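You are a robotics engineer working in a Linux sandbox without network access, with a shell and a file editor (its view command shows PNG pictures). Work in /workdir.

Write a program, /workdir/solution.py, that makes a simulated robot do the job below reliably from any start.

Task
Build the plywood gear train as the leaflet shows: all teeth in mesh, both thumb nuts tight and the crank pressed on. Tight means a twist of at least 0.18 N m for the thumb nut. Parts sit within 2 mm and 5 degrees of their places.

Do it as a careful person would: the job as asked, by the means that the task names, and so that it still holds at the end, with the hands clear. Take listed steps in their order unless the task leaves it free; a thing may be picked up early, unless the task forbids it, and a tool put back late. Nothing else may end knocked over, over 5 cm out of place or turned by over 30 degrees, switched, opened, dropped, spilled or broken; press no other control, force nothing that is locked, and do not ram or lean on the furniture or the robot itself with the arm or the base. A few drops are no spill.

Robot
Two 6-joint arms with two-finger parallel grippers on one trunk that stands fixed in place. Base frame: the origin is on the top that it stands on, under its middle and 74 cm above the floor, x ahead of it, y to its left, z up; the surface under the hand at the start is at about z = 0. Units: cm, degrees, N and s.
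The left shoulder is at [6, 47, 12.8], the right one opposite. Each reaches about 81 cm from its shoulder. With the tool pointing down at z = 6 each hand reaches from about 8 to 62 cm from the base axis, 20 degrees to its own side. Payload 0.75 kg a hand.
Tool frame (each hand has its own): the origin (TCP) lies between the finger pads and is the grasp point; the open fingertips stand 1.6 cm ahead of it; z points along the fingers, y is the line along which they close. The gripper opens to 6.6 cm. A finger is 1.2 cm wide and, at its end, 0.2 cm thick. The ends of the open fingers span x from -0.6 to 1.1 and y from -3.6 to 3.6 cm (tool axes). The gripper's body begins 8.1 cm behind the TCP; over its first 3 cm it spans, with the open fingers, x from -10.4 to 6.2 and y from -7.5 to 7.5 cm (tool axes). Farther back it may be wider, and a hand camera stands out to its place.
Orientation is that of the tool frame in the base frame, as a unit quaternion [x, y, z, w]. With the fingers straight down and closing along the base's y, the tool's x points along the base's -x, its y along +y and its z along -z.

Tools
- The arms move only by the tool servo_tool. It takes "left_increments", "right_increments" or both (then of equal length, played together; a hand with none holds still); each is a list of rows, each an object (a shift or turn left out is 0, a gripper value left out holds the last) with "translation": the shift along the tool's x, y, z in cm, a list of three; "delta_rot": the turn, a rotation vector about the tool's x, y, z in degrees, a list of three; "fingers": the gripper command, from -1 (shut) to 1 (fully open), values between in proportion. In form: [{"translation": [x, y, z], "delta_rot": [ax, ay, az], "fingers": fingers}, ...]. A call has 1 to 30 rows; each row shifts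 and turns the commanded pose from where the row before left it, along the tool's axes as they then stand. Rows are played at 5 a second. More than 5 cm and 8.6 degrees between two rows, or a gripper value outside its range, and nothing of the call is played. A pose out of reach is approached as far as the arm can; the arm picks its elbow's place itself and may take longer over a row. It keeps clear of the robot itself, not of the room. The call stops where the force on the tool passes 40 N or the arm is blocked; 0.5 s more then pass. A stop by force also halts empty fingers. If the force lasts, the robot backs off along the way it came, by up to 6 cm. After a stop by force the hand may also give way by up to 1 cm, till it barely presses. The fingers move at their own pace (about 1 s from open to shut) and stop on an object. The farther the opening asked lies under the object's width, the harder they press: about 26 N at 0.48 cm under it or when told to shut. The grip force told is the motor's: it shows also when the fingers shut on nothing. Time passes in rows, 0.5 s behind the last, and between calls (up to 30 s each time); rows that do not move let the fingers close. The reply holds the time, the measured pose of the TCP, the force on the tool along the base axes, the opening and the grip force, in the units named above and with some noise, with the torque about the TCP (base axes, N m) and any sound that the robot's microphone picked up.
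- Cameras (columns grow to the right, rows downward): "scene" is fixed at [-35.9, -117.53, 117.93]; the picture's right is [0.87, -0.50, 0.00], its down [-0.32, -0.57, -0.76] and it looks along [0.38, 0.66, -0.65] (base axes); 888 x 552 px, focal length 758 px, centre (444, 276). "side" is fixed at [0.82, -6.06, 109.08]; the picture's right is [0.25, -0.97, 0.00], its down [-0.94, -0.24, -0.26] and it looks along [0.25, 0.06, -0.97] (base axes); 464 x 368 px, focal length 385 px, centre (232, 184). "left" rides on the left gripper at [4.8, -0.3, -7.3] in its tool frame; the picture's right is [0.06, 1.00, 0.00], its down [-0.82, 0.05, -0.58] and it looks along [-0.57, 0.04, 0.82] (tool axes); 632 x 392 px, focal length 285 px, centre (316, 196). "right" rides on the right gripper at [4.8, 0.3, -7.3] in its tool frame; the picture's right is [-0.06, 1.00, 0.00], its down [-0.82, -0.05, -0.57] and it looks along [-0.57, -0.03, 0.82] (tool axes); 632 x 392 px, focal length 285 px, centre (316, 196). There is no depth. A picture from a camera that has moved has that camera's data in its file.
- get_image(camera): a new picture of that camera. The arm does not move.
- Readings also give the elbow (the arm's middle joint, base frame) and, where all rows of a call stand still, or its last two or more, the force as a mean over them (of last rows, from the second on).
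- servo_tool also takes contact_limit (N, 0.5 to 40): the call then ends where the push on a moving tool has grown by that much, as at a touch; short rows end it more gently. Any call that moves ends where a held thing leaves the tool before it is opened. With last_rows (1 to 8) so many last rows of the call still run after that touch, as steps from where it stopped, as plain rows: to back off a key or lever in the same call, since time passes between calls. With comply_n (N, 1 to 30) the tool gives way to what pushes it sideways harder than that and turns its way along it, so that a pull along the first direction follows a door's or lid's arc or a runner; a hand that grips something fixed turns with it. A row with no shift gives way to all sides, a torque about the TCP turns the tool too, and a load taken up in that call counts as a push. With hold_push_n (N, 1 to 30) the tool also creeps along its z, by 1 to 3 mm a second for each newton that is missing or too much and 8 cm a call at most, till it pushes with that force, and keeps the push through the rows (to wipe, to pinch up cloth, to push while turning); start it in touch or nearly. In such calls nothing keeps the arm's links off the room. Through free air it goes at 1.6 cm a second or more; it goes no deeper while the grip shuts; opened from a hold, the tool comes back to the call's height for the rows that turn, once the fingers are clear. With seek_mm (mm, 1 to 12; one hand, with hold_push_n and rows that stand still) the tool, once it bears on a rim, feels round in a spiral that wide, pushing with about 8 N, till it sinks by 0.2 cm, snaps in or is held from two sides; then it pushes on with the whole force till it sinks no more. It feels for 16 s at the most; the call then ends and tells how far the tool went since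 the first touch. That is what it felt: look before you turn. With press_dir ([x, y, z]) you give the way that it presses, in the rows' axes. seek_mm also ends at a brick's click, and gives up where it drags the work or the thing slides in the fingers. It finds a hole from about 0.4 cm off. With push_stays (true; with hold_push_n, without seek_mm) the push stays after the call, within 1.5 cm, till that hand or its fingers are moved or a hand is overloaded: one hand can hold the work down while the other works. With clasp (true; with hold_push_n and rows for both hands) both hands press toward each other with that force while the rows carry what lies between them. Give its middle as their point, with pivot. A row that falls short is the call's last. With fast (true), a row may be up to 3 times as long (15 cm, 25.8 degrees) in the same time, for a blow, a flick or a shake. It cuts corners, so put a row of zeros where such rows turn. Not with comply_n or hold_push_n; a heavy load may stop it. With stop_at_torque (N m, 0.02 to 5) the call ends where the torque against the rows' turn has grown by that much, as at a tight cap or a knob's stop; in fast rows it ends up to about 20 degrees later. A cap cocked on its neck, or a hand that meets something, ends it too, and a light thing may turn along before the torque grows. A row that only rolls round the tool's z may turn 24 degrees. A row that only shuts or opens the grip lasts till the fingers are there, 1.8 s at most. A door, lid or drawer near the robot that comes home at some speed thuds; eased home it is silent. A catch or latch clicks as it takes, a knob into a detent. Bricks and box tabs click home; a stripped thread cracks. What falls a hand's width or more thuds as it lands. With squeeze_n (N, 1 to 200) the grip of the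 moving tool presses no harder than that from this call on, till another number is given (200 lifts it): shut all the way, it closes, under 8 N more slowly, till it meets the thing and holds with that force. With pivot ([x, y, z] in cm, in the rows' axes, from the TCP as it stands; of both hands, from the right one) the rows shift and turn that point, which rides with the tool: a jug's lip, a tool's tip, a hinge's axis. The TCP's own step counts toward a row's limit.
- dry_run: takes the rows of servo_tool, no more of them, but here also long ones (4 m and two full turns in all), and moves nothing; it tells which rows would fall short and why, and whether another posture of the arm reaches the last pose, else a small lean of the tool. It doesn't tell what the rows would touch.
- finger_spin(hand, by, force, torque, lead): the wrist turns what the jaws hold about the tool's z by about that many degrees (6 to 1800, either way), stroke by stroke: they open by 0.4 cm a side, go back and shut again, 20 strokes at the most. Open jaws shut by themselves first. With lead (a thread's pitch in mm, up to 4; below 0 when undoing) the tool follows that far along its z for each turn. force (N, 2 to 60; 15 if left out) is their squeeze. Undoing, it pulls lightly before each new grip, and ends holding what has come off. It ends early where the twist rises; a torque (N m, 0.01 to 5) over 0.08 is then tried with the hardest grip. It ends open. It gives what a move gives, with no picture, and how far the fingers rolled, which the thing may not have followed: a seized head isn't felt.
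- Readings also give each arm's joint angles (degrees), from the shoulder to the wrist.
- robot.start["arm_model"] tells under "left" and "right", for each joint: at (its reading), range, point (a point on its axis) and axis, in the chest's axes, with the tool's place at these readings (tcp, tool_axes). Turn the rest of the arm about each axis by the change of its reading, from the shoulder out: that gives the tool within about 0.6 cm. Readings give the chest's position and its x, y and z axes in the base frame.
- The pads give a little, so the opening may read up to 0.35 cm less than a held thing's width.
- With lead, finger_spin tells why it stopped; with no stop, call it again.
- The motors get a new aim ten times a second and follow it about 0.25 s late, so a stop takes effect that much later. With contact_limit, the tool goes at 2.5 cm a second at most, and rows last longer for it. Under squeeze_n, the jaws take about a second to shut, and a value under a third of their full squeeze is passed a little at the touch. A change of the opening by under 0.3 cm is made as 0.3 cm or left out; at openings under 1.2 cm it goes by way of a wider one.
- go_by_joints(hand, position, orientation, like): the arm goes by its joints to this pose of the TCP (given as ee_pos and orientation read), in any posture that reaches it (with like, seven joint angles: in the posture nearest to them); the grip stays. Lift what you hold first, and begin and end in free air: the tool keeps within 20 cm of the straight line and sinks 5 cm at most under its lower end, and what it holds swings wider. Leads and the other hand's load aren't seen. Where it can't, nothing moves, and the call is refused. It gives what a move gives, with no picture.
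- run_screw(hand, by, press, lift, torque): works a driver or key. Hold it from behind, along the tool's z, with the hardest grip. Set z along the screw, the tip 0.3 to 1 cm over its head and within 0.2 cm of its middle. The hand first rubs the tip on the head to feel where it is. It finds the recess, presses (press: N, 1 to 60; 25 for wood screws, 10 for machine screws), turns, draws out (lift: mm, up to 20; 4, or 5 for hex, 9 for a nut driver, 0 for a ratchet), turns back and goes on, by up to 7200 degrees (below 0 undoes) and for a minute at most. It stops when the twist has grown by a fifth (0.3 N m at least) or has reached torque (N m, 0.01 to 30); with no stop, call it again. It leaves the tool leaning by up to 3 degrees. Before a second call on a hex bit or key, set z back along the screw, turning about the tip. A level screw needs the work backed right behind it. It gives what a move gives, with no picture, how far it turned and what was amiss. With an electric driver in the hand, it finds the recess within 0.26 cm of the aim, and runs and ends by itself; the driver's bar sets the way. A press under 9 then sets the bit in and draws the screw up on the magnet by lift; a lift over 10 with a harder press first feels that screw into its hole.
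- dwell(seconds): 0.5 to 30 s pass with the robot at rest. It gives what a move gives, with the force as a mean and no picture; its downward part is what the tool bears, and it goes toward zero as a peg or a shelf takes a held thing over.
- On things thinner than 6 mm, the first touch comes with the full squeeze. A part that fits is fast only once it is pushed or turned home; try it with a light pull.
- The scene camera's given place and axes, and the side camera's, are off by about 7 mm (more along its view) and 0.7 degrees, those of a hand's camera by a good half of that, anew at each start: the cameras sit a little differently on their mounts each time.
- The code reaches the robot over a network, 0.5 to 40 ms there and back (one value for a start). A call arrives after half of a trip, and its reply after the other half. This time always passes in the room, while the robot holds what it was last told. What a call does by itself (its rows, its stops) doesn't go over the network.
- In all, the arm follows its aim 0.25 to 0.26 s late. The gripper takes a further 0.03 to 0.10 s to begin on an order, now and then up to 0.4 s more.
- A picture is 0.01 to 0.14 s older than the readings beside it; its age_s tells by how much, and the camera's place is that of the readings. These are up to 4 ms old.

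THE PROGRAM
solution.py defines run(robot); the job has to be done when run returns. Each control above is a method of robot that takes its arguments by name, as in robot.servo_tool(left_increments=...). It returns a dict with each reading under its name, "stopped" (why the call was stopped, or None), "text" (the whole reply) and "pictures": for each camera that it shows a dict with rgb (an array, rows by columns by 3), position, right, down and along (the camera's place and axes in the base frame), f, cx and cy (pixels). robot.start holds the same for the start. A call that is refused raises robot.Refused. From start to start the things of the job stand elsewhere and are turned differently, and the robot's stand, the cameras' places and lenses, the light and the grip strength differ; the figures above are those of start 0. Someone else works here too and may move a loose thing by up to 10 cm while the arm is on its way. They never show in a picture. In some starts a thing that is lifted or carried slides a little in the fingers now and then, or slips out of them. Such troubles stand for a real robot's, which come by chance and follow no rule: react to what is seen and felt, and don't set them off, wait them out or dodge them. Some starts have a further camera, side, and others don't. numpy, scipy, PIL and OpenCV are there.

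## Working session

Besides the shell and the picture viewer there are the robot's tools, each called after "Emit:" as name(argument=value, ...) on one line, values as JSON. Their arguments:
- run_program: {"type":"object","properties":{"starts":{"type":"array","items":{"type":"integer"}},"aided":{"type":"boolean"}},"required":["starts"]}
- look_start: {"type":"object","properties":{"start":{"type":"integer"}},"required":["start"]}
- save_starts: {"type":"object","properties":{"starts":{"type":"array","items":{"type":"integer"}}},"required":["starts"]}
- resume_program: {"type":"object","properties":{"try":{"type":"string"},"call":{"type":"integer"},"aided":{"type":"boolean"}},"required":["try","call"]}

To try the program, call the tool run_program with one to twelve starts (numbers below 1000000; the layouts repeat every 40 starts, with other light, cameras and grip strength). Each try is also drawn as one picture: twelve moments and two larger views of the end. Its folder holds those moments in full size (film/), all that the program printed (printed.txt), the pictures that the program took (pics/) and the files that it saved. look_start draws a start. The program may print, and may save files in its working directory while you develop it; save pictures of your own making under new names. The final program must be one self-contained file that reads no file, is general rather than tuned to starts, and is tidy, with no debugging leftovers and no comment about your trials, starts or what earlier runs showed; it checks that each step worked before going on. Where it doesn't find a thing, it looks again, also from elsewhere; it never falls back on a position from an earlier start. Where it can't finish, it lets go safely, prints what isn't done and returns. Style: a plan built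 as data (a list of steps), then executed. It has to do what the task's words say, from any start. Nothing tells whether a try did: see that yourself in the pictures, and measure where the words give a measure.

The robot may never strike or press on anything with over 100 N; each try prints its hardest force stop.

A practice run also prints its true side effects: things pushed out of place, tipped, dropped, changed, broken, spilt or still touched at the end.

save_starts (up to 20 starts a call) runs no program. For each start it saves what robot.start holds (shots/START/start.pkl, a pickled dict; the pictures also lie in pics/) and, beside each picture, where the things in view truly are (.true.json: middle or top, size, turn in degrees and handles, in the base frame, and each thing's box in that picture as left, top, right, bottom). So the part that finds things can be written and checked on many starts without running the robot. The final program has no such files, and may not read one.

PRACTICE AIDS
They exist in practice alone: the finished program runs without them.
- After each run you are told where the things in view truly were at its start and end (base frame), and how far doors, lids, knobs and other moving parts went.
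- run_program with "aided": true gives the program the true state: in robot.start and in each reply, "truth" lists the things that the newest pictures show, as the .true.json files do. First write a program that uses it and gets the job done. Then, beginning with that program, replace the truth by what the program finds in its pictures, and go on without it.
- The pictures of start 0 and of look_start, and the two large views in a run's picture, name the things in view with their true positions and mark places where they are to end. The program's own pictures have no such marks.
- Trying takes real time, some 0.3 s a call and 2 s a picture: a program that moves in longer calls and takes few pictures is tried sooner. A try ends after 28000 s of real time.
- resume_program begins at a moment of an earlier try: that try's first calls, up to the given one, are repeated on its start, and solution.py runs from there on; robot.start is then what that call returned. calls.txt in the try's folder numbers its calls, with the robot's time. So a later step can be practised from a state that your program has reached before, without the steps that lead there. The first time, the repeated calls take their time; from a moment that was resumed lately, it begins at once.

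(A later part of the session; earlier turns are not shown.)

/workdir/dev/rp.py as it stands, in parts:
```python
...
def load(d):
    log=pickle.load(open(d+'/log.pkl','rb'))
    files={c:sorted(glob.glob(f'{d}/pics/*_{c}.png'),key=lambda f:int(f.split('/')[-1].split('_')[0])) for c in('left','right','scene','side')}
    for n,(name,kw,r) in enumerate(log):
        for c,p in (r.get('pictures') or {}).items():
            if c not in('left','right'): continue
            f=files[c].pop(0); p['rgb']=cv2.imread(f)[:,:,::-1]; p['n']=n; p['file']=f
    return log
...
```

```bash
cd /workdir; cat src/p3_arm.py
```

```text
from p2_kit import *

# ---------------------------------------------------------------- the arms

UPPER_ARM, FOREARM, HAND = 30.59, 30.0, 20.0
WORTH_REVERSING = np.radians([0.2, 0.2, 0.25, 0, 0, 0.2])  # least motion for which a joint is turned back
BEARING = 9  # an upward force beyond what the joints' friction feigns
FINGERTIP = np.array([0.28, 0, 1.62])
FINGER_EDGES = (((0.77, 0.22, 1.62), (1.35, 1.39, -1.2), (1, 1, 1), 12),
                ((-0.2, -0.01, 1.62), (-1.75, 0.42, -2.7), (0, -1, 0), 16),
                ((0.77, 0, 1.62), (-0.2, -0.01, 1.62), (0, -1, 0), 6))
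FINGER_HULLS = ([(0.77, 0, 1.62), (0.77, 0.22, 1.62), (-0.2, 0, 1.62), (2.0, 2.7, -4.3), (-2.6, 0.65, -5),
                 (-2, 6, -4.3), (2.0, 0.5, -4.3)],
                [(2.9, 0.5, -4.6), (2.9, 3.2, -4.6), (-2.6, 0.65, -5), (-2, 9, -5)])
# The robot's trunk and shoulders, and the room round them that the arms keep clear of by themselves.
FIXTURES, BODY_ROOM = ([(rod(*size, None), frame((x, y, 0))) for x, y, *size in posts] for posts in (
    [(0, 0, 4.6, 0, 8), (0, 0, 3, 0, 90), (6, 47, 10, 0, 2), (6, -47, 10, 0, 2), (6, 47, 6, 0, 14), (6, -47, 6, 0, 14)],
    [(0, 0, 5.9, 0, 7), (0, 0, 4.6, 12, 18), (6, 47, 9.6, 3, 12), (6, -47, 9.6, 3, 12)]))


def on_fingers(points, opening):
    """Points given from one pad's plane, for each of the two fingers."""
    return [(np.array(points, float) + (0, opening / 2, 0)) * (1, side, 1) for side in (1, -1)]


def hand_points(opening):
    """Points on the outside of the hand, with room to spare round its body."""
    finger = [(0.28 + x * (0.5 + 0.33 * back), y * (0.25 + 0.45 * back), 1.62 - back)
              for back in (0, 0.8, 1.7, 2.7, 3.8, 5, 6.3) for x in (-1, 0, 1) for y in (0, 1)]
    rail = [(x, y, -7.2) for x in (-3.5, 0, 3.5) for y in np.linspace(-8, 8, 9)]
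    housings = [(x, y, z) for x in (-11, -8.5, -6, 5, 6.8) for y in (-3.5, -1.2, 1.2, 3.5) for z in (-7.4, -11.5)]
    wrist = [(x, y, z) for x in (-4, 4) for y in (-4, 4) for z in (-16, -21)]
    return np.vstack([*on_fingers(finger, opening), rail, housings, wrist])


def camera_pose(picture):
    axes = np.array([picture["right"], picture["down"], picture["along"]]).T
    return frame(picture["position"], Rotation.from_matrix(axes).as_matrix())


class Posture:
    """How an arm stands, elbow up, to hold its tool at a pose."""

    def __init__(self, shoulder, pose):
        tip, pointing = pose[:3, 3], pose[:3, 2]
        wrist = tip - HAND * pointing
        line = wrist - shoulder
        self.span, self.radius, self.bearing = length(line), length(line[:2]), heading(line)
        side = unit(cross(Z, line))
        cosine = (UPPER_ARM ** 2 + self.span ** 2 - FOREARM ** 2) / (2 * UPPER_ARM * self.span)
        elbow = shoulder + UPPER_ARM * rot(-side * np.arccos(min(cosine, 0.999))) @ unit(line)
        forearm = unit(wrist - elbow)
        hinge = unit(cross(forearm, pointing))
        axes = np.array([Z, side, side, forearm, hinge, pointing])
        pivots = np.array([shoulder, shoulder, elbow, wrist, wrist, wrist])
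        self.jacobian = np.vstack([cross(axes, tip - pivots).T, axes.T])
        self.wrist_axes = np.array([cross(hinge, pointing), hinge, pointing]).T
        self.bend, self.twist = angle_between(forearm, pointing), angle_between(hinge, side)
        self.roll = heading(self.wrist_axes.T @ pose[:3, 0])
        # By so much friction holds each joint behind its aim; at the shoulder it grows with the load.
        self.play = np.radians([0.26, 0.14 + 0.012 * self.radius, 0.42, 0.08, 0.08, 0.22])

    def joint_motion(self, pose, start):
        return np.linalg.solve(self.jacobian, difference(pose, start))

    def possible(self, margin=1.0):
        """Whether the arm can stand so. A plan keeps a margin that is not needed when it is carried out."""
        lengths = self.span - 16, 59.2 - self.span, self.radius - 9
        angles = self.bend - 18, 124 - self.bend, 76 - self.twist, 162 - abs(self.roll), 155 - abs(self.bearing)
        return min(lengths) > 0.8 * margin and min(angles) > 5 * margin


class Misreading:
    """Learns how far a hand truly lies from its reading: a Gaussian process over what its camera has told."""

    FIXED = np.r_[[0.4] * 3, np.radians([3] * 3), [0.4] * 3, np.radians(1)]
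    LOCAL = np.r_[[0.2] * 3, np.radians([0.6] * 3)]
    NOISE = np.r_[[0.02] * 3, np.radians([0.08, 0.08, 0.3])]

    def __init__(self, shoulder):
        self.shoulder, self.samples = shoulder, []

    def describe(self, pose):
        """What errors fixed in the wrist and in the room do at a pose, and where the pose lies among others."""
        posture, basis = Posture(self.shoulder, pose), np.zeros((6, 10))
        basis[:3, :3] = basis[3:, 3:6] = posture.wrist_axes
        basis[:3, 6:9], basis[:, 9] = np.eye(3), np.r_[cross(Z, pose[:3, 3] - 30 * X), Z]
        return basis * self.FIXED, np.r_[pose[:3, 3] / 25, pose[:3, 2] / 0.6, posture.roll / 200]

    def kernel(self, some, others):
        (bases, spots), (other_bases, other_spots) = (map(np.array, zip(*items)) for items in (some, others))
        near = np.exp(-0.5 * np.sum((spots[:, None] - other_spots) ** 2, 2))
        return np.vstack(bases) @ np.vstack(other_bases).T + np.kron(near, np.diag(self.LOCAL ** 2))

    def learn(self, reading, true, covariance):
        noise = 2 * covariance + np.diag(self.NOISE ** 2)
        self.samples = self.samples[-60:] + [(self.describe(reading), difference(true, reading), noise)]
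        self.known, errors, noises = zip(*self.samples)
        spread = self.kernel(self.known, self.known) + block_diag(*noises)
        self.weights = np.linalg.solve(spread, np.concatenate(errors))

    def at(self, pose):
        return self.kernel([self.describe(pose)], self.known) @ self.weights if self.samples else np.zeros(6)


class Arm:
    """One arm with its hand and camera. Poses are true ones unless they are called readings."""

    def __init__(self, robot, side):
        self.robot, self.side, self.sign = robot, side, 1 if side == "left" else -1
        self.shoulder = np.array([6, 47 * self.sign, 12.8])
        self.misreading = Misreading(self.shoulder)
        self.heard = ""
        self.note(robot.start)
        self.aim, self.aim_known = self.reading, False  # what the motors were last told
        self.mount = inv(self.reading) @ camera_pose(robot.start["pictures"][side])
        self.white = np.ones(3)
        self.held, self.hold = None, None  # the part in the hand, and its pose in the tool's frame
        self.shunned = []                  # grips that have failed

    def note(self, reply):
        side = self.side
        self.reading = frame(reply[side + "_ee_pos"], Rotation.from_quat(reply[side + "_orientation"]).as_matrix())
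        self.opening, self.force = reply[side + "_width"], np.array(reply[side + "_contact_force"])
        self.torque = -np.dot(reply[side + "_moment"], self.reading[:3, 2])
        self.heard += reply.get("heard", "")
        self.fell_short = "out of reach" in reply["text"]
        return reply

    @property
    def pose(self):
        return self.true_pose(self.reading)

    @property
    def posture(self):
        return Posture(self.shoulder, self.reading)

    def true_pose(self, reading):
        return nudged(reading, self.misreading.at(reading))

    def reading_for(self, pose):
        return nudged(pose, -self.misreading.at(nudged(pose, -self.misreading.at(pose))))

    def polar(self, pose):
        """A pose as bearing and distance from the shoulder, height, lean and roll."""
        offset = pose[:3, 3] - self.shoulder
        axes = turn(Z, -heading(offset)) @ pose[:3, :3] @ DOWN
        lean = unit(cross(Z, axes[:, 2])) * np.radians(angle_between(Z, axes[:, 2]))
        return np.r_[heading(offset), length(offset[:2]), offset[2], lean[:2], heading(rot(-lean) @ axes[:, 0])]

    def from_polar(self, values):
        bearing, distance, height, lean_x, lean_y, roll = values
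        facing = turn(Z, bearing)
        axes = facing @ rot((lean_x, lean_y, 0)) @ turn(Z, roll) @ DOWN
        return frame(self.shoulder + facing @ (distance, 0, height), axes)

    def route(self, start, goal, step=3.6):
        """The poses on the way from start to goal, swinging about the shoulder, a row apart."""
        a, b = self.polar(start), self.polar(goal)
        change = np.abs(b - a)
        way = length([np.radians(change[0]) * max(a[1], b[1]), change[1], change[2]])
        turning = length([abs(b[0] + b[5] - a[0] - a[5]), np.degrees(length(change[3:5]))])
        count = int(max(way / step, turning / 6.6, change[0] / 6.6)) + 1
        return [self.from_polar(values) for values in np.linspace(a, b, count + 1)[1:]]

    def play(self, rows, **options):
        """Plays rows. Returns why they were stopped, if they were."""
        reply = self.note(self.robot.servo_tool(**{self.side + "_increments": rows}, **options))
        if reply["stopped"] or "hold_push_n" in options or self.fell_short:
            self.aim, self.aim_known = self.reading, False
        return reply["stopped"] or ""

    def lead(self, aims, step, opening=None):
        """Takes the motors' aim through poses, in rows of at most so many cm."""
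        rows = []
        for aim in aims:
            change = difference(aim, self.aim)
            count = int(max(length(change[:3]) / step, np.degrees(length(change[3:])) / min(2.5 * step, 8))) + 1
            for _ in range(count):
                before, self.aim = self.aim, nudged(self.aim, change / count)
                row = inv(before) @ self.aim
                rows.append({"translation": row[:3, 3].tolist(), "delta_rot": np.degrees(rotvec(row[:3, :3])).tolist()})
        if opening is not None:
            rows[0].update(finger_row(opening))
        for first in range(0, len(rows), 30):
            stopped = self.play(rows[first:first + 30])
            if stopped:
                raise Trouble(f"the {self.side} arm was stopped: {stopped}")
            if self.fell_short and max(np.divide(apart(self.reading, aims[-1]), (2, 8))) > 1:
                raise Trouble(f"the {self.side} arm cannot get where it is to go")

    def move(self, *poses, step=3.6, opening=None):
        """Goes through poses and comes to rest at the last, aiming ahead by what friction holds the joints back."""
        readings, aims = [self.reading], []
        for pose in poses:
            readings += self.route(readings[-1], self.reading_for(pose), step)
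        lag = self.posture.joint_motion(self.aim, self.reading)
        for last, reading in zip(readings, readings[1:]):
            posture = Posture(self.shoulder, reading)
            motion = posture.joint_motion(reading, last)
            lag = np.clip(np.where(np.abs(motion) > 0.001, np.sign(motion), lag), -posture.play, posture.play)
            aims.append(nudged(reading, posture.jacobian @ lag))
        self.lead(aims + aims[-1:] * int(step > 1.2), 4.8, opening)
        if apart(readings[0], readings[-1])[0] > (8 if self.aim_known else 1.8):
            self.aim, self.aim_known = nudged(self.reading, posture.jacobian @ (0.8 * lag)), True

    def shift(self, vector, step=1.0):
        self.move(shifted(self.pose, vector), step=step)

    def roll(self, degrees, per_row=23.0, **options):
        """Turns the last joint alone. Returns why it was stopped, if it was."""
        count, self.aim = int(abs(degrees) / per_row) + 1, spun(self.aim, degrees)
        return self.play([{"delta_rot": [0, 0, degrees / count]}] * count, **options)

    def push(self, newtons, rocking=0, **options):
        """Presses straight down, rocking about the vertical by so many degrees either way."""
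        down, ways = -self.pose[2, :3], [0, 0] + [1] * 5 + [-1] * 10 + [1] * 5 + [0] * 3 if rocking else [0] * 10
        rows = [{"delta_rot": (rocking / 5 * way * down).tolist()} for way in ways]
        self.play(rows, hold_push_n=newtons, press_dir=down.tolist(), **options)

    def touch_down(self):
        """Sinks till the hand or its load meets something."""
        self.play([{"translation": (-0.5 * self.pose[2, :3]).tolist()}] * 30, contact_limit=10)

    def inch(self, pose, point):
        """A small step that brings a point of the tool to where a pose would put it.

        The big joints have much play. Where one would have to turn back by little, the wrist does its part."""
        posture, goal = self.posture, self.reading_for(pose)
        motion, lag = (posture.joint_motion(other, self.reading) for other in (goal, self.aim))
        used = (motion * lag > 0.4 * np.abs(motion) * posture.play) | (np.abs(motion) >= WORTH_REVERSING)
        effect = posture.jacobian.copy()
        effect[:3] += cross(effect[3:].T, self.reading[:3, :3] @ point).T
        effect *= np.array([[30], [30], [6], [90], [90], [150]])
        motion, wanted = np.zeros(6), effect @ motion
        motion[used] = 0.9 * np.linalg.lstsq(effect[:, used], wanted, rcond=None)[0]
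        way, most = np.sign(motion) * (np.abs(motion) > 0.0005), posture.play + np.radians(0.5)
        lag = np.clip(np.where(way, way * np.maximum(way * lag, posture.play), lag), -most, most)
        self.lead([nudged(self.reading, posture.jacobian @ joints) for joints in (lag, lag + motion)], 1.5)

    def error(self, pose, points, upward):
        """How far points that ride with the tool lie from where a pose would put them, with a weight for height."""
        return np.linalg.norm((carry(pose, points) - carry(self.pose, points)) * (1, 1, upward), axis=1).max()

    def settle(self, pose, points, near, upward=0.3):
        """Corrects the free hand's pose till the points lie near their places, asking less with each try.

        Fingertips that are felt to bear on something stay higher. Returns how far off the points stay."""
        if max(np.divide(apart(pose, self.pose), (1.2, 5))) > 1:
            self.move(pose, step=0.6)
        for allowed in near * np.linspace(1, 2.5, 7):
            if self.force[2] > BEARING:
                pose = shifted(pose, Z * (np.clip((self.pose - pose)[2, 3], 0, 0.15) + 0.08))
            LOG('  settle', round(self.error(pose, points, upward), 3), difference(self.pose, pose) * [1, 1, 1, 57, 57, 57])  # DEV
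            if self.error(pose, points, upward) < allowed:
                break
            before, posture = self.reading, self.posture
            self.inch(pose, np.mean(points, axis=0))
            # A joint that has just moved trails its aim by its play.
            motion, lag = posture.joint_motion(self.reading, before), posture.joint_motion(self.aim, self.reading)
            lag = np.where(np.abs(motion) > 0.0015, np.sign(motion) * posture.play, lag)
            self.aim = nudged(self.reading, posture.jacobian @ lag)
        return self.error(pose, points, upward)

    def relax(self):
        """Takes the motors' aim to where the hand is, so that it neither presses nor creeps."""
        self.lead([self.reading], 0.5)

    def set_fingers(self, opening):
        self.play([finger_row(opening)])

    def photograph(self):
        picture = self.robot.get_image(camera=self.side)["pictures"][self.side]
        return Shot(picture, self.reading, self.opening)

    def view_of(self, shot):
        tool = self.true_pose(shot.reading)
        view = View(shot.picture, self.white, tool @ self.mount)
        for hull in FINGER_HULLS:
            for points in on_fingers(hull, shot.opening):
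                view.cover(carry(tool, points))
        return view

    def refit_hold(self, shot):
        """Sees how the part lies in the hand, also after it has slid. Returns whether it is there."""
        view, body = self.view_of(shot).seen_from(self.mount), self.held.kind.body
        fit = fit_body(view, body, self.hold, [0.3, 0.08, 0.25, 1, 3, 3], (16, 8, 4, 3))
        if fit.support < 0.7:
            slides = [frame(FINGERTIP + (x, 0, z), turn(Y, tilt)) @ frame(-FINGERTIP)
                      for x, z, tilt in product((-0.4, 0, 0.4), (0, 0.5), (-12, 0, 12))]
            fits = [fit_body(view, body, slide @ self.hold, [0.3, 0.08, 0.3, 1, 6, 4], (12, 6, 3)) for slide in slides]
            fit = max(fit, *fits, key=lambda other: other.support + 0.08 * (other is fit))
        DEBUG("hold", view, fit, None)  # DEV
        LOG('  hold', fit.count, round(fit.support, 2), difference(fit.pose, self.hold) * [1, 1, 1, 57, 57, 57])  # DEV
        if fit.support > 0.5:
            self.hold = fit.pose
        return fit.support > 0.5

    def calibrate(self, shots):
        """Takes the camera's white from the table top, and its place on the hand from the fingers' edges."""
        table = np.array([[(x, y, 0) for x in range(8, 50)] for y in range(-40, 40)], float)
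        greys = []
        for view in map(self.view_of, shots):
            pixels = view.pixels(table)
            greys.append(view.colours(pixels)[view.shows(pixels)])
        self.white = self.white * np.median(np.vstack(greys), axis=0)
        at_camera, fits = frame(self.mount[:3, 3]), []
        for shot in shots:
            lines = [(start, end, np.multiply(out, (1, side, 1)), count) for *ends, out, count in FINGER_EDGES
                     for (start, end), side in zip(on_fingers(ends, shot.opening), (1, -1))]
            view, model = View(shot.picture, self.white, self.mount), [([Lines(lines, "black")], inv(at_camera), False)]
            fits.append(Fit(view, model, at_camera, [0.5, 0.5, 0.5, 0.25, 0.25, 0.25], (40, 22, 10, 4, 3)))
        best = max(fit.support for fit in fits)
        if best < 0.6:
            raise Trouble(f"the {self.side} camera does not show its fingers")
        step = np.median([difference(fit.pose, at_camera) for fit in fits if fit.support > best - 0.1], axis=0)
        self.mount = at_camera @ inv(nudged(at_camera, step)) @ self.mount


@dataclass
class Shot:
    picture: dict
    reading: np.ndarray
    opening: float


def finger_row(opening):
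    return {"fingers": float(np.clip(2 * opening / FULL_OPENING - 1, -1, 1))}
```

```bash
cd /workdir; cat src/p6_job.py
```

```text
from p5_ways import *

# ---------------------------------------------------------------- the job


@dataclass
class Step:
    """Something to do with a part on a peg. Its seat is the height of its underside above the plate."""
    action: str
    part: str
    peg: str
    seat: float = 0.0
    tilts: tuple = (0, 10, 20, -12)  # of the hand that mounts it
    spin: float = None               # the way it faces on the plate, if that is given
    mesh: tuple = None               # its teeth, the gear that they engage, and that gear's teeth
    threaded: bool = False

    def __str__(self):
        return f"{self.action} the {self.part} on the {self.peg}"


PLAN = [
    Step("mount", "short spacer", "middle axle"),
    Step("mount", "tall spacer", "right axle"),
    Step("mount", "yellow gear", "left axle"),
    Step("mount", "blue gear", "front axle", mesh=(14, "yellow gear", 20)),
    Step("mount", "green gear", "middle axle", 1.1, mesh=(20, "yellow gear", 10)),
    Step("mount", "red gear", "right axle", 2.2, mesh=(18, "green gear", 10)),
    Step("mount", "pillar", "left stud"),
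    Step("mount", "pillar", "right stud"),
    Step("mount", "bridge", "studs", 4.1, tilts=(0, 10, 20, 30), spin=0),
    Step("mount", "thumb nut", "left stud", 4.7, tilts=(0,), threaded=True),
    Step("tighten", "thumb nut", "left stud", 4.7),
    Step("mount", "thumb nut", "right stud", 4.7, tilts=(0,), threaded=True),
    Step("tighten", "thumb nut", "right stud", 4.7),
    Step("mount", "crank", "shaft", 3.05, tilts=(0, 10), spin=-90),
    Step("press", "crank", "shaft", 3.05, spin=-90),
]

# Where the left hand looks from, as x, y, yaw and tilt; the right hand mirrors it.
LOOKOUTS = [(28, 48, -85, 0), (29, 35, -85, 0), (28, 22, -80, 0), (24, 9, -80, 0), (12, 24, 0, -12)]
MORE_LOOKOUTS = [(44, 42, 0, 8), (44, 22, 0, 8), (32, 16, 0, 0), (20, 12, 0, 0), (14, 6, -80, 0), (4, 22, -70, 0),
                 (4, 30, -80, -12), (24, 40, 0, -12), (32, 54, 0, -12), (24, 34, 80, -12)]
PARKING = (28, 47, 0, 0)
SEATED, TIGHT = 0.08, 0.21  # twists of a nut in N m, beyond the wrist's friction
SWING = 150                 # the wrist rolls so far to either side in a stroke
PITCH = 0.1                 # of the studs' thread


class Job:
    def __init__(self, robot):
        self.robot, self.bench = robot, Bench()
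        self.arms = [Arm(robot, side) for side in ("left", "right")]
        self.out = list(self.arms)  # the arms that are not parked

    # ------------------------------------------------------------ getting about

    def station(self, arm, stop, height):
        x, y, yaw, tilt = stop
        return frame((x, y * arm.sign, height), attitude(yaw * arm.sign, tilt))

    def park(self, arm):
        arm.move(*way_to(arm, self.station(arm, PARKING, 22), self.bench.obstacles()))
        self.out.remove(arm)

    def travel(self, arm, goal, **options):
        for other in [other for other in self.out if other is not arm]:
            self.park(other)
        self.out = [arm]
        arm.move(*way_to(arm, goal, self.bench.obstacles()), **options)

    def look(self, arm):
        """The view from where a hand stands. The hand learns from it where it is and how it holds its part."""
        shot = arm.photograph()
        if arm.held and not arm.refit_hold(shot):
            raise Trouble(f"the {arm.held.kind.name} is not in the hand as it should be")
        return self.bench.locate(arm, shot)

    # ------------------------------------------------------------ finding things

    def tour(self, arm, stops):
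        for stop in stops:
            self.travel(arm, self.station(arm, stop, 26), opening=FULL_OPENING)
            yield arm.photograph()

    def survey(self):
        bench, shots = self.bench, {}
        for arm in self.arms[::-1]:
            shots[arm] = list(self.tour(arm, LOOKOUTS))
            arm.calibrate(shots[arm])
        bench.find_plate(shots)
        if bench.plate is None:
            for arm in self.arms:
                shots[arm] += self.tour(arm, MORE_LOOKOUTS[2:5])
            bench.find_plate(shots)
        if bench.plate is None:
            raise Trouble("the plate was not found")
        views = [bench.locate(arm, shot) for arm in self.arms for shot in shots[arm]]
        bench.find_leaflet(views)
        for view in views:
            bench.register(view)
        self.search(MORE_LOOKOUTS)
        LOG('survey', bench.plate[:2, 3], [(p.kind.name, p.pose[:3, 3].round(1).tolist(), round(float(p.trust), 2)) for p in bench.loose])  # DEV

    def search(self, stops):
        """Looks from one place after another for as long as a part is missing."""
        for arm in sorted(self.arms, key=lambda arm: arm not in self.out):
            for stop in stops:
                if not self.bench.missing():
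                    return
                LOG('search', [k.name for k in self.bench.missing()])  # DEV
                self.travel(arm, self.station(arm, stop, 26), opening=FULL_OPENING)
                self.bench.register(self.look(arm))

    def look_round(self, arm):
        """Looks for what is missing, first from several sides about the place where a hand is."""
        for part in self.bench.noted:
            part.trust = min(part.trust, 0.3 + 0.1 * part.trust)
        tools = [frame(arm.pose[:3, 3] * (1, 1, 0) + turn(Z, yaw) @ (-7, 0, 21), attitude(yaw, tilt))
                 for yaw in range(0, 360, 30) for tilt in (-6, 12)]
        while tools:
            cost, k = cheapest(arm, tools, FULL_OPENING, self.bench.obstacles())
            if not np.isfinite(cost):
                break
            self.travel(arm, tools[k], opening=FULL_OPENING)
            self.bench.register(self.look(arm))
            tools = [tool for tool in tools if self.bench.missing() and apart(tool, tools[k])[1] > 80]
        self.search(LOOKOUTS + MORE_LOOKOUTS)

    # ------------------------------------------------------------ taking and setting down

    def check_on(self, arm, part, tool):
        """Looks where exactly a part lies that a hand is about to take with some pose of its tool."""
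        if not self.bench.refit(self.look(arm), part):
            self.bench.forget(part)
            arm.shunned.append(tool)
            raise Trouble(f"the {part.kind.name} is no longer where it was")

    def take(self, transfer):
        """Takes a part up. Returns False if it turns out to lie so that a new plan is needed."""
        arm, part, bench = transfer.arm, transfer.part, self.bench
        pinch, planned = transfer.pinch, replace(part)
        _, tool = transfer.grip(bench.obstacles(part))
        self.travel(arm, backed(tool, BACK_OFF), opening=pinch.opening)
        self.check_on(arm, part, tool)
        cost, tool = transfer.grip(bench.obstacles(part))
        if not np.isfinite(cost) or not part.lies_like(planned):
            return False
        arm.move(backed(tool, 4), tool, step=1.5)
        self.check_on(arm, part, tool)
        if not part.lies_like(planned):
            arm.move(backed(tool, BACK_OFF), step=2)
            return False
        tool = min(grips(part, pinch, transfer.tilt), key=lambda grip: apart(grip, tool)[1])
        if arm.settle(tool, [FINGERTIP], 0.12, upward=0.6) < 0.4:
            arm.set_fingers(0)
        LOG('  closed', arm.opening, pinch.width)  # DEV
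        if abs(arm.opening - pinch.width + 0.15) > 0.5:
            arm.set_fingers(pinch.opening)
            arm.shunned.append(tool)
            raise Trouble(f"the hand did not get hold of the {part.kind.name}")
        arm.held, arm.hold = part, part.hold_in(arm.pose, pinch)
        bench.forget(part)
        bench.forget(planned)
        arm.shift(2 * Z)
        return True

    def let_go(self, arm):
        part = arm.held
        arm.set_fingers(min(arm.opening + 1.5, FULL_OPENING))
        part.pose, arm.held = arm.pose @ arm.hold, None
        return part

    def choose(self, arm, goals):
        """The goal to which a hand brings its part most easily."""
        cost, k = cheapest(arm, [goal @ inv(arm.hold) for goal in goals], min(arm.opening + 1.5, FULL_OPENING),
                           self.bench.obstacles(), [carry(arm.hold, arm.held.kind.points)], margin=0)
        if not np.isfinite(cost):
            raise Trouble(f"the {arm.side} hand cannot get there with the {arm.held.kind.name}")
        return goals[k]

    def set_down(self, arm, goals):
        goal = self.choose(arm, goals)
        self.travel(arm, shifted(goal, 2.5 * Z) @ inv(arm.hold))
        shot = arm.photograph()
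        arm.refit_hold(shot)
        self.bench.locate(arm, shot)
        arm.move(shifted(goal, -0.05 * Z) @ inv(arm.hold), step=0.8)
        part = self.let_go(arm)
        part.pose = levelled(part.pose)
        part.pose = shifted(part.pose, Z * (Part(part.kind, goal).floor - part.floor))
        self.bench.lay(part)
        arm.move(backed(arm.pose, BACK_OFF), step=2)

    # ------------------------------------------------------------ mounting

    def goals(self, step):
        """The poses in which a step's part may end."""
        seat = self.bench.plate @ frame((*PEGS[step.peg][:2], step.seat))
        if step.spin is not None:
            return [spun(seat, step.spin)]
        if not step.mesh:
            return [spun(seat, spin) for spin in range(0, 360, 12)]
        teeth, name, other_teeth = step.mesh
        other = inv(seat) @ next(part.pose for part in self.bench.mounted if part.kind.name == name)
        towards = heading(other[:3, 3])
        phase = (towards + 180 - heading(other[:3, 0])) * other_teeth / 360
        return [spun(seat, towards + (k + phase - 0.5) * 360 / teeth) for k in range(teeth)]

    def aim(self, arm, step, height, slack=0.0):
        """The pose of the tool that holds its part at a height over the plate, in line with the nearest goal.

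        Within slack of that line the part stays where it is."""
        held = arm.pose @ arm.hold
        goal = min(self.goals(step), key=lambda goal: apart(goal, held)[1])
        if not arm.held.kind.period:
            goal = spun(goal, heading(inv(goal)[:3, :3] @ held[:3, 0]))
        aside = (held - goal)[:3, 3] * (1, 1, 0)
        return shifted(goal, unit(aside) * min(length(aside), slack) + Z * (height - step.seat)) @ inv(arm.hold)

    def height(self, arm):
        """Of the held part's underside over the plate."""
        return (arm.pose @ arm.hold)[2, 3] - PLATE_TOP

    def sink(self, arm, step, height):
        """Inches the held part down past a height, as long as it follows. Returns whether it gets there."""
        for k in range(4):
            before = self.height(arm)
            slack = 0.12 * (before < PEGS[step.peg][2] - 0.3)
            arm.inch(self.aim(arm, step, max(height - 0.35, before - 0.75), slack), arm.hold[:3, 3])
            LOG('  sink', round(self.height(arm) - height, 2), (arm.pose @ arm.hold)[:2, 3] - self.goals(step)[0][:2, 3], arm.force)  # DEV
            if self.height(arm) < height or k and self.height(arm) > before - 0.12:
                break
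        return self.height(arm) < height

    def seen_level(self, arm):
        """Whether the held part is seen to be level, as it is when a peg is in its bore."""
        self.look(arm)
        LOG('  level', round(angle_between((arm.pose @ arm.hold)[:3, 2], Z), 1), round(self.height(arm), 2))  # DEV
        return angle_between((arm.pose @ arm.hold)[:3, 2], Z) < 6

    def thread(self, arm, step, feel):
        """Tries to get the held part onto its peg's tip, with feel also by feeling round. Returns whether it is on."""
        tip = PEGS[step.peg][2]
        entered = tip - (0.3 if step.threaded else 0.5)
        arm.move(self.aim(arm, step, tip + 0.7), step=0.6)
        self.look(arm)
        arm.settle(self.aim(arm, step, tip + 0.35), carry(arm.hold, arm.held.kind.points), 0.08)
        if not self.sink(arm, step, entered) and feel and self.seen_level(arm) and self.height(arm) > entered + 0.1:
            arm.push(6, seek_mm=3)
            LOG('  seek', round(self.height(arm) - tip, 2), (arm.pose @ arm.hold)[:2, 3] - self.goals(step)[0][:2, 3])  # DEV
        return self.seen_level(arm) and self.height(arm) < entered + 0.1

    def lower(self, arm, step):
        """Lowers the held part along its peg. Returns whether it gets to its seat.

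        Teeth that land on teeth, and a second bore that lands on its stud, are rocked in about the bore that is on."""
        arm.move(self.aim(arm, step, step.seat + (1.0 if step.mesh else 0.4)), step=0.6)
        if step.mesh:
            self.look(arm)
            arm.settle(self.aim(arm, step, step.seat + 0.95, 0.12), carry(arm.hold, arm.held.kind.points), 0.1, 0.15)
        if self.sink(arm, step, step.seat + 0.2):
            return True
        if self.seen_level(arm) and self.height(arm) > step.seat + 0.2:
            bores = carry(arm.hold, arm.held.kind.bores)
            lowest = bores[carry(arm.pose, bores)[:, 2].argmin()]
            arm.push(5, rocking=6 if step.mesh or len(bores) > 1 else 0, pivot=lowest.tolist())
            LOG('  pushed', round(self.height(arm) - step.seat, 2))  # DEV
        return self.seen_level(arm) and self.height(arm) < step.seat + 0.25

    def place(self, arm, step):
        """Brings the held part to its seat, a nut onto its thread. Returns whether it is then seen to sit there."""
        tip = PEGS[step.peg][2]
        for attempt in range(7):
            goal = self.choose(arm, self.goals(step))
            self.travel(arm, shifted(goal, Z * (tip + 2.2 - step.seat)) @ inv(arm.hold))
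            self.look(arm)
            arm.heard = ""
            if self.thread(arm, step, attempt and step.peg != "studs") and (step.threaded or self.lower(arm, step)):
                break
            LOG('RETRY', step)  # DEV
            arm.shift(Z * (tip + 1.5 - self.height(arm)), step=0.6)
        else:
            raise Trouble(f"the {step.part} does not go onto the {step.peg}")
        if step.threaded:
            arm.roll(SWING - arm.posture.roll, 12, stop_at_torque=SEATED)
        self.let_go(arm)
        arm.shift(Z * max(tip + 1 - step.seat, 3), step=1.5)
        return self.accept(arm, step)

    def accept(self, arm, step):
        """Takes note of the part that was left on a step's peg. Returns whether it is seen to sit right."""
        bench, kind, seat = self.bench, KINDS[step.part], self.goals(step)[0]
        seen = bench.inspect(self.look(arm), kind, seat)
        if seen is None:
            raise Trouble(f"the {step.part} is not to be seen on the {step.peg}")
        askew = step.spin is not None and apart(levelled(seen), seat)[1] > 3.5
        if askew or seen[2, 3] - seat[2, 3] > (0.85 if step.threaded else 0.25):
            bench.lay(Part(kind, seen))
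            return False
        bench.mounted.append(Part(kind, frame((seen if step.threaded else seat)[:3, 3], levelled(seen)[:3, :3])))
        bench.stirred.discard(kind)
        return True

    def mount(self, step):
        """Brings a step's part to its seat or nearer to it. Returns whether the step is done."""
        bench, goals = self.bench, self.goals(step)
        parts = [part for part in bench.loose if part.kind.name == step.part]
        plans = (plan_transfer(self.arms, part, goals, step.tilts, bench.obstacles(part))
                 for part in sorted(parts, key=lambda part: -part.pose[1, 3]))
        transfer = next(filter(None, plans), None)
        if transfer is None:
            for part in parts:
                bench.forget(part)
            raise Trouble(f"no way was found to bring the {step.part}" if parts else f"the {step.part} was not found")
        LOG('transfer', step.part, stance(transfer.part.pose), transfer.part.pose[:3, 3].round(1), transfer.arm.side, transfer.tilt, transfer.pinch.width, round(transfer.cost, 1), transfer.goals is goals)  # DEV
        if not self.take(transfer):
            return False
        if transfer.goals is goals:
            return self.place(transfer.arm, step)
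        self.set_down(transfer.arm, transfer.goals)
        return False

    # ------------------------------------------------------------ fastening

    def reach_over(self, step):
        """Brings a hand over the part that is mounted on a step's peg. Returns the arm and the part."""
        seat = self.goals(step)[0]
        part = min((part for part in self.bench.mounted if part.kind.name == step.part),
                   key=lambda part: apart(part.pose, seat)[0])
        options = [(arm, *Transfer(arm, part, pinch).grip(self.bench.obstacles(part)))
                   for arm, pinch in product(self.arms, part.pinches)]
        arm, _, tool = min(options, key=lambda option: option[1] + 3 * (option[0] not in self.out))
        if length((tool - arm.pose)[:2, 3]) > 1.5:
            self.travel(arm, backed(tool, 3), opening=part.kind.pinches[0].opening)
            self.look(arm)
        return arm, part

    def rise_and_check(self, arm, step, part):
        """Returns whether a part that a hand has worked on is seen to be down on its seat."""
        arm.shift(3 * Z)
        seat = frame(self.goals(step)[0][:3, 3], part.pose[:3, :3])
        seen = self.bench.inspect(self.look(arm), part.kind, seat)
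        if seen is None:
            raise Trouble(f"the {step.part} is not to be seen on the {step.peg}")
        part.pose = levelled(seen)
        return seen[2, 3] - seat[2, 3] < 0.15

    def regrip(self, arm, nut, careful):
        """Rolls the open hand back and takes the nut anew. Returns the friction that was felt in the wrist."""
        pinch = nut.kind.pinches[0]
        arm.set_fingers(pinch.opening)
        if careful:
            arm.shift(Z * max(0.0, nut.pose[2, 3] + 2 - carry(arm.pose, FINGERTIP)[2]))
        arm.roll(-30 * round((SWING + arm.posture.roll) / 30))
        friction = abs(arm.torque)
        if careful:
            self.look(arm)
        grip = frame(nut.pose[:3, 3] + Z * (FINGERTIP[2] + 0.5), attitude(heading(-arm.pose[:3, 0])))
        if arm.settle(grip, [FINGERTIP], 0.13, upward=0.9) > 0.35:
            arm.shift(2 * Z)
            self.look(arm)
            arm.settle(grip, [FINGERTIP], 0.13, upward=0.9)
        arm.set_fingers(0)
        arm.relax()
        return friction

    def twist(self, arm, friction):
        """Turns a nut that has met its seat on in small steps. Returns the twist that it has borne."""
        twists, width = [0.0, 0.0], arm.opening
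        while len(twists) < 20 and max(twists[:-4], default=0) < 0.12 and arm.opening > width - 0.15:
            arm.roll(4, 2.5)
            twists.append(arm.torque - friction)
            LOG('   twist', round(arm.torque, 2), round(arm.posture.roll, 1), arm.opening)  # DEV
        return sorted(twists)[-2]

    def tighten(self, step):
        """Runs a nut down stroke by stroke and twists it. Returns whether it is felt and seen to be tight."""
        (arm, nut), frictions, seated = self.reach_over(step), [], False
        for stroke in range(16):
            slipped = arm.opening < nut.kind.pinches[0].width - 0.3
            frictions.append(self.regrip(arm, nut, slipped or not stroke))
            if not seated:
                seated = "torque" in arm.roll(SWING - arm.posture.roll, 12, stop_at_torque=SEATED)
                LOG('  stroke', round(carry(arm.pose, FINGERTIP)[2] - 6.5, 2), round(arm.torque, 2), round(frictions[-1], 2), round(arm.posture.roll), arm.opening, self.robot.log[-1][2][arm.side + '_grip_force'], bool(seated))  # DEV
                nut.pose[2, 3] = max(PLATE_TOP + step.seat, nut.pose[2, 3] - PITCH * SWING / 180)
                continue
            twist = self.twist(arm, np.median(frictions))
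            LOG('  twisted', round(twist, 2), np.median(frictions))  # DEV
            if twist > TIGHT:
                arm.set_fingers(nut.kind.pinches[0].opening)
                return self.rise_and_check(arm, step, nut)
            seated = twist > SEATED
        raise Trouble(f"the {step.part} does not come tight")

    def press(self, step):
        """Presses on the crank's hub with a fingertip either side of the shaft. Returns whether it is home."""
        arm, crank = self.reach_over(step)
        axes = attitude(heading(-arm.pose[:3, 0]))
        on_hub = frame(carry(crank.pose, Z * crank.kind.body[0].span[1]) - axes @ FINGERTIP, axes)
        arm.settle(shifted(on_hub, Z), [FINGERTIP], 0.3, upward=1)
        arm.set_fingers(1.55)
        self.look(arm)
        arm.settle(shifted(on_hub, 0.3 * Z), [FINGERTIP], 0.07)
        for _ in range(2):
            arm.inch(shifted(on_hub, -0.1 * Z), FINGERTIP)
        LOG('  on hub', carry(inv(crank.pose), carry(arm.pose, FINGERTIP)), arm.force, arm.opening)  # DEV
        for newtons in (15, 22, 30):
            arm.push(newtons)
            LOG('  press', newtons, carry(inv(crank.pose), carry(arm.pose, FINGERTIP)), arm.force, arm.opening, arm.heard)  # DEV
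            if "snap" in arm.heard:
                break
        return self.rise_and_check(arm, step, crank) and "snap" in arm.heard

    # ------------------------------------------------------------ carrying out a step

    def free_hand(self):
        """The working hand comes up and puts what it still holds aside or, for want of room, back. Returns its arm."""
        arm = self.out[-1]
        arm.play([{}] * 3)
        if arm.opening < 0.8:
            arm.held = None
        if not arm.held:
            arm.set_fingers(min(arm.opening + 1, FULL_OPENING))
            arm.move(backed(arm.pose, np.clip(TRAVEL - arm.pose[2, 3], 0, BACK_OFF)), step=1.5)
        arm.shift(Z * max(0.0, TRAVEL + 3 - arm.pose[2, 3]))
        if arm.held:
            part, obstacles = Part(arm.held.kind, arm.pose @ arm.hold), self.bench.obstacles()
            spots = free_spots(part, part.pose, [arm], obstacles)
            self.set_down(arm, [pose for spot in spots[:6] for pose in lying_poses(part, spot)] or [arm.held.pose])
        return arm

    def recover(self, step):
        """Sees how things stand after trouble. Returns whether the step's part has ended on its seat after all."""
        arm = self.free_hand()
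        if step.action == "mount" and length((arm.pose - self.goals(step)[0])[:2, 3]) < 5:
            with suppress(Trouble):
                return self.accept(arm, step)
        self.look_round(arm)
        return False

    def perform(self, step):
        troubles, upset = 0, False
        for _ in range(22):
            try:
                if self.recover(step) if upset else getattr(self, step.action)(step):
                    return
                upset = False
            except Trouble as trouble:
                LOG('TROUBLE', trouble)  # DEV
                troubles, upset = troubles + 1, True
                if troubles > 7:
                    raise
        raise Trouble(f"the {step.part} does not stay in its place")

    def withdraw(self):
        """Frees and parks the hands."""
        with suppress(Exception):
            self.free_hand()
        for arm in list(self.out):
            with suppress(Trouble, self.robot.Refused):
                if arm.held:
                    arm.touch_down()
                    self.let_go(arm)
                self.park(arm)


def run(robot):
    job, to_do = Job(robot), list(PLAN)
    try:
        job.survey()
        while to_do:
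            job.perform(to_do[0])
            to_do.pop(0)
    except Exception as trouble:
        LOG(__import__('traceback').format_exc())  # DEV
        print(f"Stopped, because {trouble}. Not done:", "; ".join(map(str, to_do)))
    job.withdraw()
```

```bash
cd /workdir; python - <<'E'
import pickle
L=pickle.load(open('runs/048_start34/log.pkl','rb'))
for i in range(316,346):
    n,kw,r=L[i]
    if n=='get_image': continue
    rows=kw.get('left_increments',[])
    print(i,len(rows),[round(x,1) for x in rows[0].get('delta_rot',[0,0,0])] if rows else '',r.get('left_joint angles'))
print(L[331][2]['text'][:900])
print(L[336][2]['text'][:900])
st=pickle.load(open('shots/34/start.pkl','rb'))
print(st['arm_model']['left'])
E
```

```text
317 3 [-0.2, -0.3, 0.3] [39.8, 5.7, 0.0, 123.5, 66.8, 40.4, -106.4]
319 2 [0.0, -0.1, -0.2] [39.8, 6.1, 0.0, 123.8, 67.7, 40.0, -107.5]
320 2 [0.0, 0.0, -0.0] [39.8, 6.9, 0.0, 124.4, 69.0, 39.7, -109.4]
321 2 [0.0, -0.0, 0.1] [39.7, 7.1, 0.0, 124.7, 70.0, 39.6, -110.5]
323 4 [0, 0, np.float64(9.9)] [39.8, 7.3, 0.0, 125.0, 70.5, 39.1, -117.0]
324 1 [0, 0, 0] [39.8, 7.3, 0.0, 125.0, 70.4, 39.2, -116.2]
325 4 [-0.6, -0.4, -0.4] [39.8, 3.6, 0.0, 122.8, 64.1, 41.7, -107.3]
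327 1 [0, 0, 0] [39.8, 3.6, 0.0, 122.8, 64.1, 41.7, -107.3]
328 1 [-0.1, 0.0, 0.0] [39.8, 3.6, 0.0, 122.7, 64.1, 41.7, -107.3]
329 12 [0, 0, -22.5] [39.8, 3.3, 0.0, 122.7, 64.2, 41.5, 162.2]
331 8 [6.2, -1.0, 0.1] [42.0, 3.6, 0.0, 119.4, 51.9, 40.9, 175.1]
332 3 [0, 0, 0] [42.0, 3.6, 0.0, 119.3, 51.8, 40.9, 175.1]
333 1 [0, 0, 0] [42.0, 3.6, 0.0, 119.3, 51.6, 40.9, 175.1]
334 2 [0.3, -0.0, 0.2] [42.0, 3.7, 0.0, 119.3, 51.6, 40.9, 175.1]
335 1 [-0.6, 0.7, 0.3] [42.1, 3.2, 0.0, 118.9, 51.6, 41.3, 175.1]
336 20 [-0.3, 0.1, 0.5] [42.1, 3.1, 0.0, 118.8, 51.5, 41.3, 175.2]
337 3 [0, 0, 0] [42.1, 3.1, 0.0, 118.8, 51.5, 41.3, 175.2]
338 1 [0, 0, 0] [42.0, 3.1, 0.0, 118.8, 51.5, 41.3, 175.3]
339 2 [0.0, -0.0, 0.0] [42.0, 3.0, 0.0, 118.8, 51.5, 41.3, 175.3]
340 1 [-0.6, 0.6, 0.5] [42.0, 2.4, 0.0, 118.4, 51.5, 41.8, 175.5]
341 20 [2.1, 0.1, -5.0] [41.8, 2.3, 0.0, 118.4, 51.5, 42.0, 175.4]
342 3 [0, 0, 0] [41.8, 2.3, 0.0, 118.3, 51.5, 42.0, 175.4]
343 1 [0, 0, 0] [41.8, 2.3, 0.0, 118.3, 51.5, 42.0, 175.4]
344 2 [0.0, 0.0, 0.0] [41.8, 2.3, 0.0, 118.3, 51.7, 41.9, 175.3]
345 1 [-0.0, 0.0, -0.0] [41.8, 2.2, 0.0, 118.3, 51.7, 41.9, 175.3]
time_s: 378.8
left_ee_pos: [29.76, 11.73, 11.04]
left_orientation: [0.931, -0.091, 0.014, 0.353]
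left_contact_force: [-5.7, 6.2, -0.8]
left_moment: [-0.1, -0.08, 0.02]
left_width: 4.18
left_grip_force: 0.0
left_joint angles: [42.0, 3.6, 0.0, 119.4, 51.9, 40.9, 175.1]
left_elbow: [11.82, 41.81, 42.39]
left hand out of reach, approached as far as the arm can: row 2 (row 2: joint 6 at its end (1 is at the shoulder); short by 0.3 cm and 6.0 degrees)
right_ee_pos: [27.14, -46.82, 21.61]
right_orientation: [0.004, 0.999, 0.036, -0.022]
right_contact_force: [1.1, 0.0, -0.6]
right_moment: [-0.02, 0.0, -0.06]
right_width: 4.18
right_grip_force: 0.1
right_joint angles: [-3.3, -26.2, 0.0, 117.8, 4.0, 91.2, -2.8]
right_elbow: [-1.89, -46.5, 42.31]
left joints allow a turn about the tool's z of: [350.0, 0.0]
chest position: [-0.0, 0.01, 12.81]
chest axes: [[1.0, 0.0, 0.0], [0.0, 1.0, 0.0], [0.0, 0.0,
time_s: 383.7
left_ee_pos: [29.86, 11.6, 11.64]
left_orientation: [0.93, -0.095, 0.018, 0.356]
left_contact_force: [-0.8, -0.2, -5.4]
left_moment: [-0.08, 0.06, -0.08]
left_width: 6.57
left_grip_force: 0.1
left_joint angles: [42.1, 3.1, 0.0, 118.8, 51.5, 41.3, 175.2]
left_elbow: [11.59, 41.9, 42.39]
left hand out of reach, approached as far as the arm can: row 1 (row 1: joint 6 at its end (1 is at the shoulder); short by 0.8 cm and 0.0 degrees)
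right_ee_pos: [27.14, -46.82, 21.62]
right_orientation: [0.004, 0.999, 0.036, -0.022]
right_contact_force: [1.3, -1.3, 0.1]
right_moment: [0.01, 0.01, -0.08]
right_width: 4.18
right_grip_force: 0.1
right_joint angles: [-3.3, -26.2, 0.0, 117.8, 4.0, 91.2, -2.8]
right_elbow: [-1.89, -46.5, 42.31]
left joints allow a turn about the tool's z of: [350.0, 0.0]
chest position: [-0.0, 0.01, 12.81]
chest axes: [[1.0, 0.0, 0.0], [0.0, 1.0, 0.0], [0.0, 0.0, 
{'at': [50.08, 5.97, 0.0, 80.07, -0.08, 95.12, 49.8], 'range': [[-175.0, 175.0], [-104.0, 70.0], [0.0, 0.0], [2.0, 178.0], [-175.0, 175.0], [-105.0, 126.0], [-175.0, 175.0]], 'point': [[6.0, 47.0, -4.8], [6.0, 47.0, 0.0], [6.0, 47.0, 0.0], [11.8, 40.06, 29.22], [24.61, 24.76, 30.6], [31.01, 17.11, 31.29], [30.88, 17.28, 20.82]], 'axis': [[0.0, 0.0, -1.0], [0.7669, 0.6417, 0.0], [0.0, 0.0, 0.0], [0.7669, 0.6417, 0.0], [-0.6402, 0.7651, -0.069], [0.7669, 0.6418, 0.0015], [0.012, -0.0166, 0.9998]], 'slides': [False, False, False, False, False, False, False], 'tcp': [30.78, 17.44, 11.32], 'tool_axes': [[-0.9999, 0.0039, 0.0112], [0.004, 0.9999, 0.0165], [-0.0112, 0.0166, -0.9998]]}
```

```bash
cd /workdir; for r in 030 031 037 043 044 048; do echo $r $(ls -d runs/${r}_start* | wc -l) ; grep -h RETRY runs/${r}_start*/printed.txt | sed 's/^[0-9 ]*//' | sort | uniq -c; done; grep -c RETRY runs/04[348]_start*/printed.txt | grep -v ':0'
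```

```text
030 12
031 12
037 12
043 12
044 12
048 12
```

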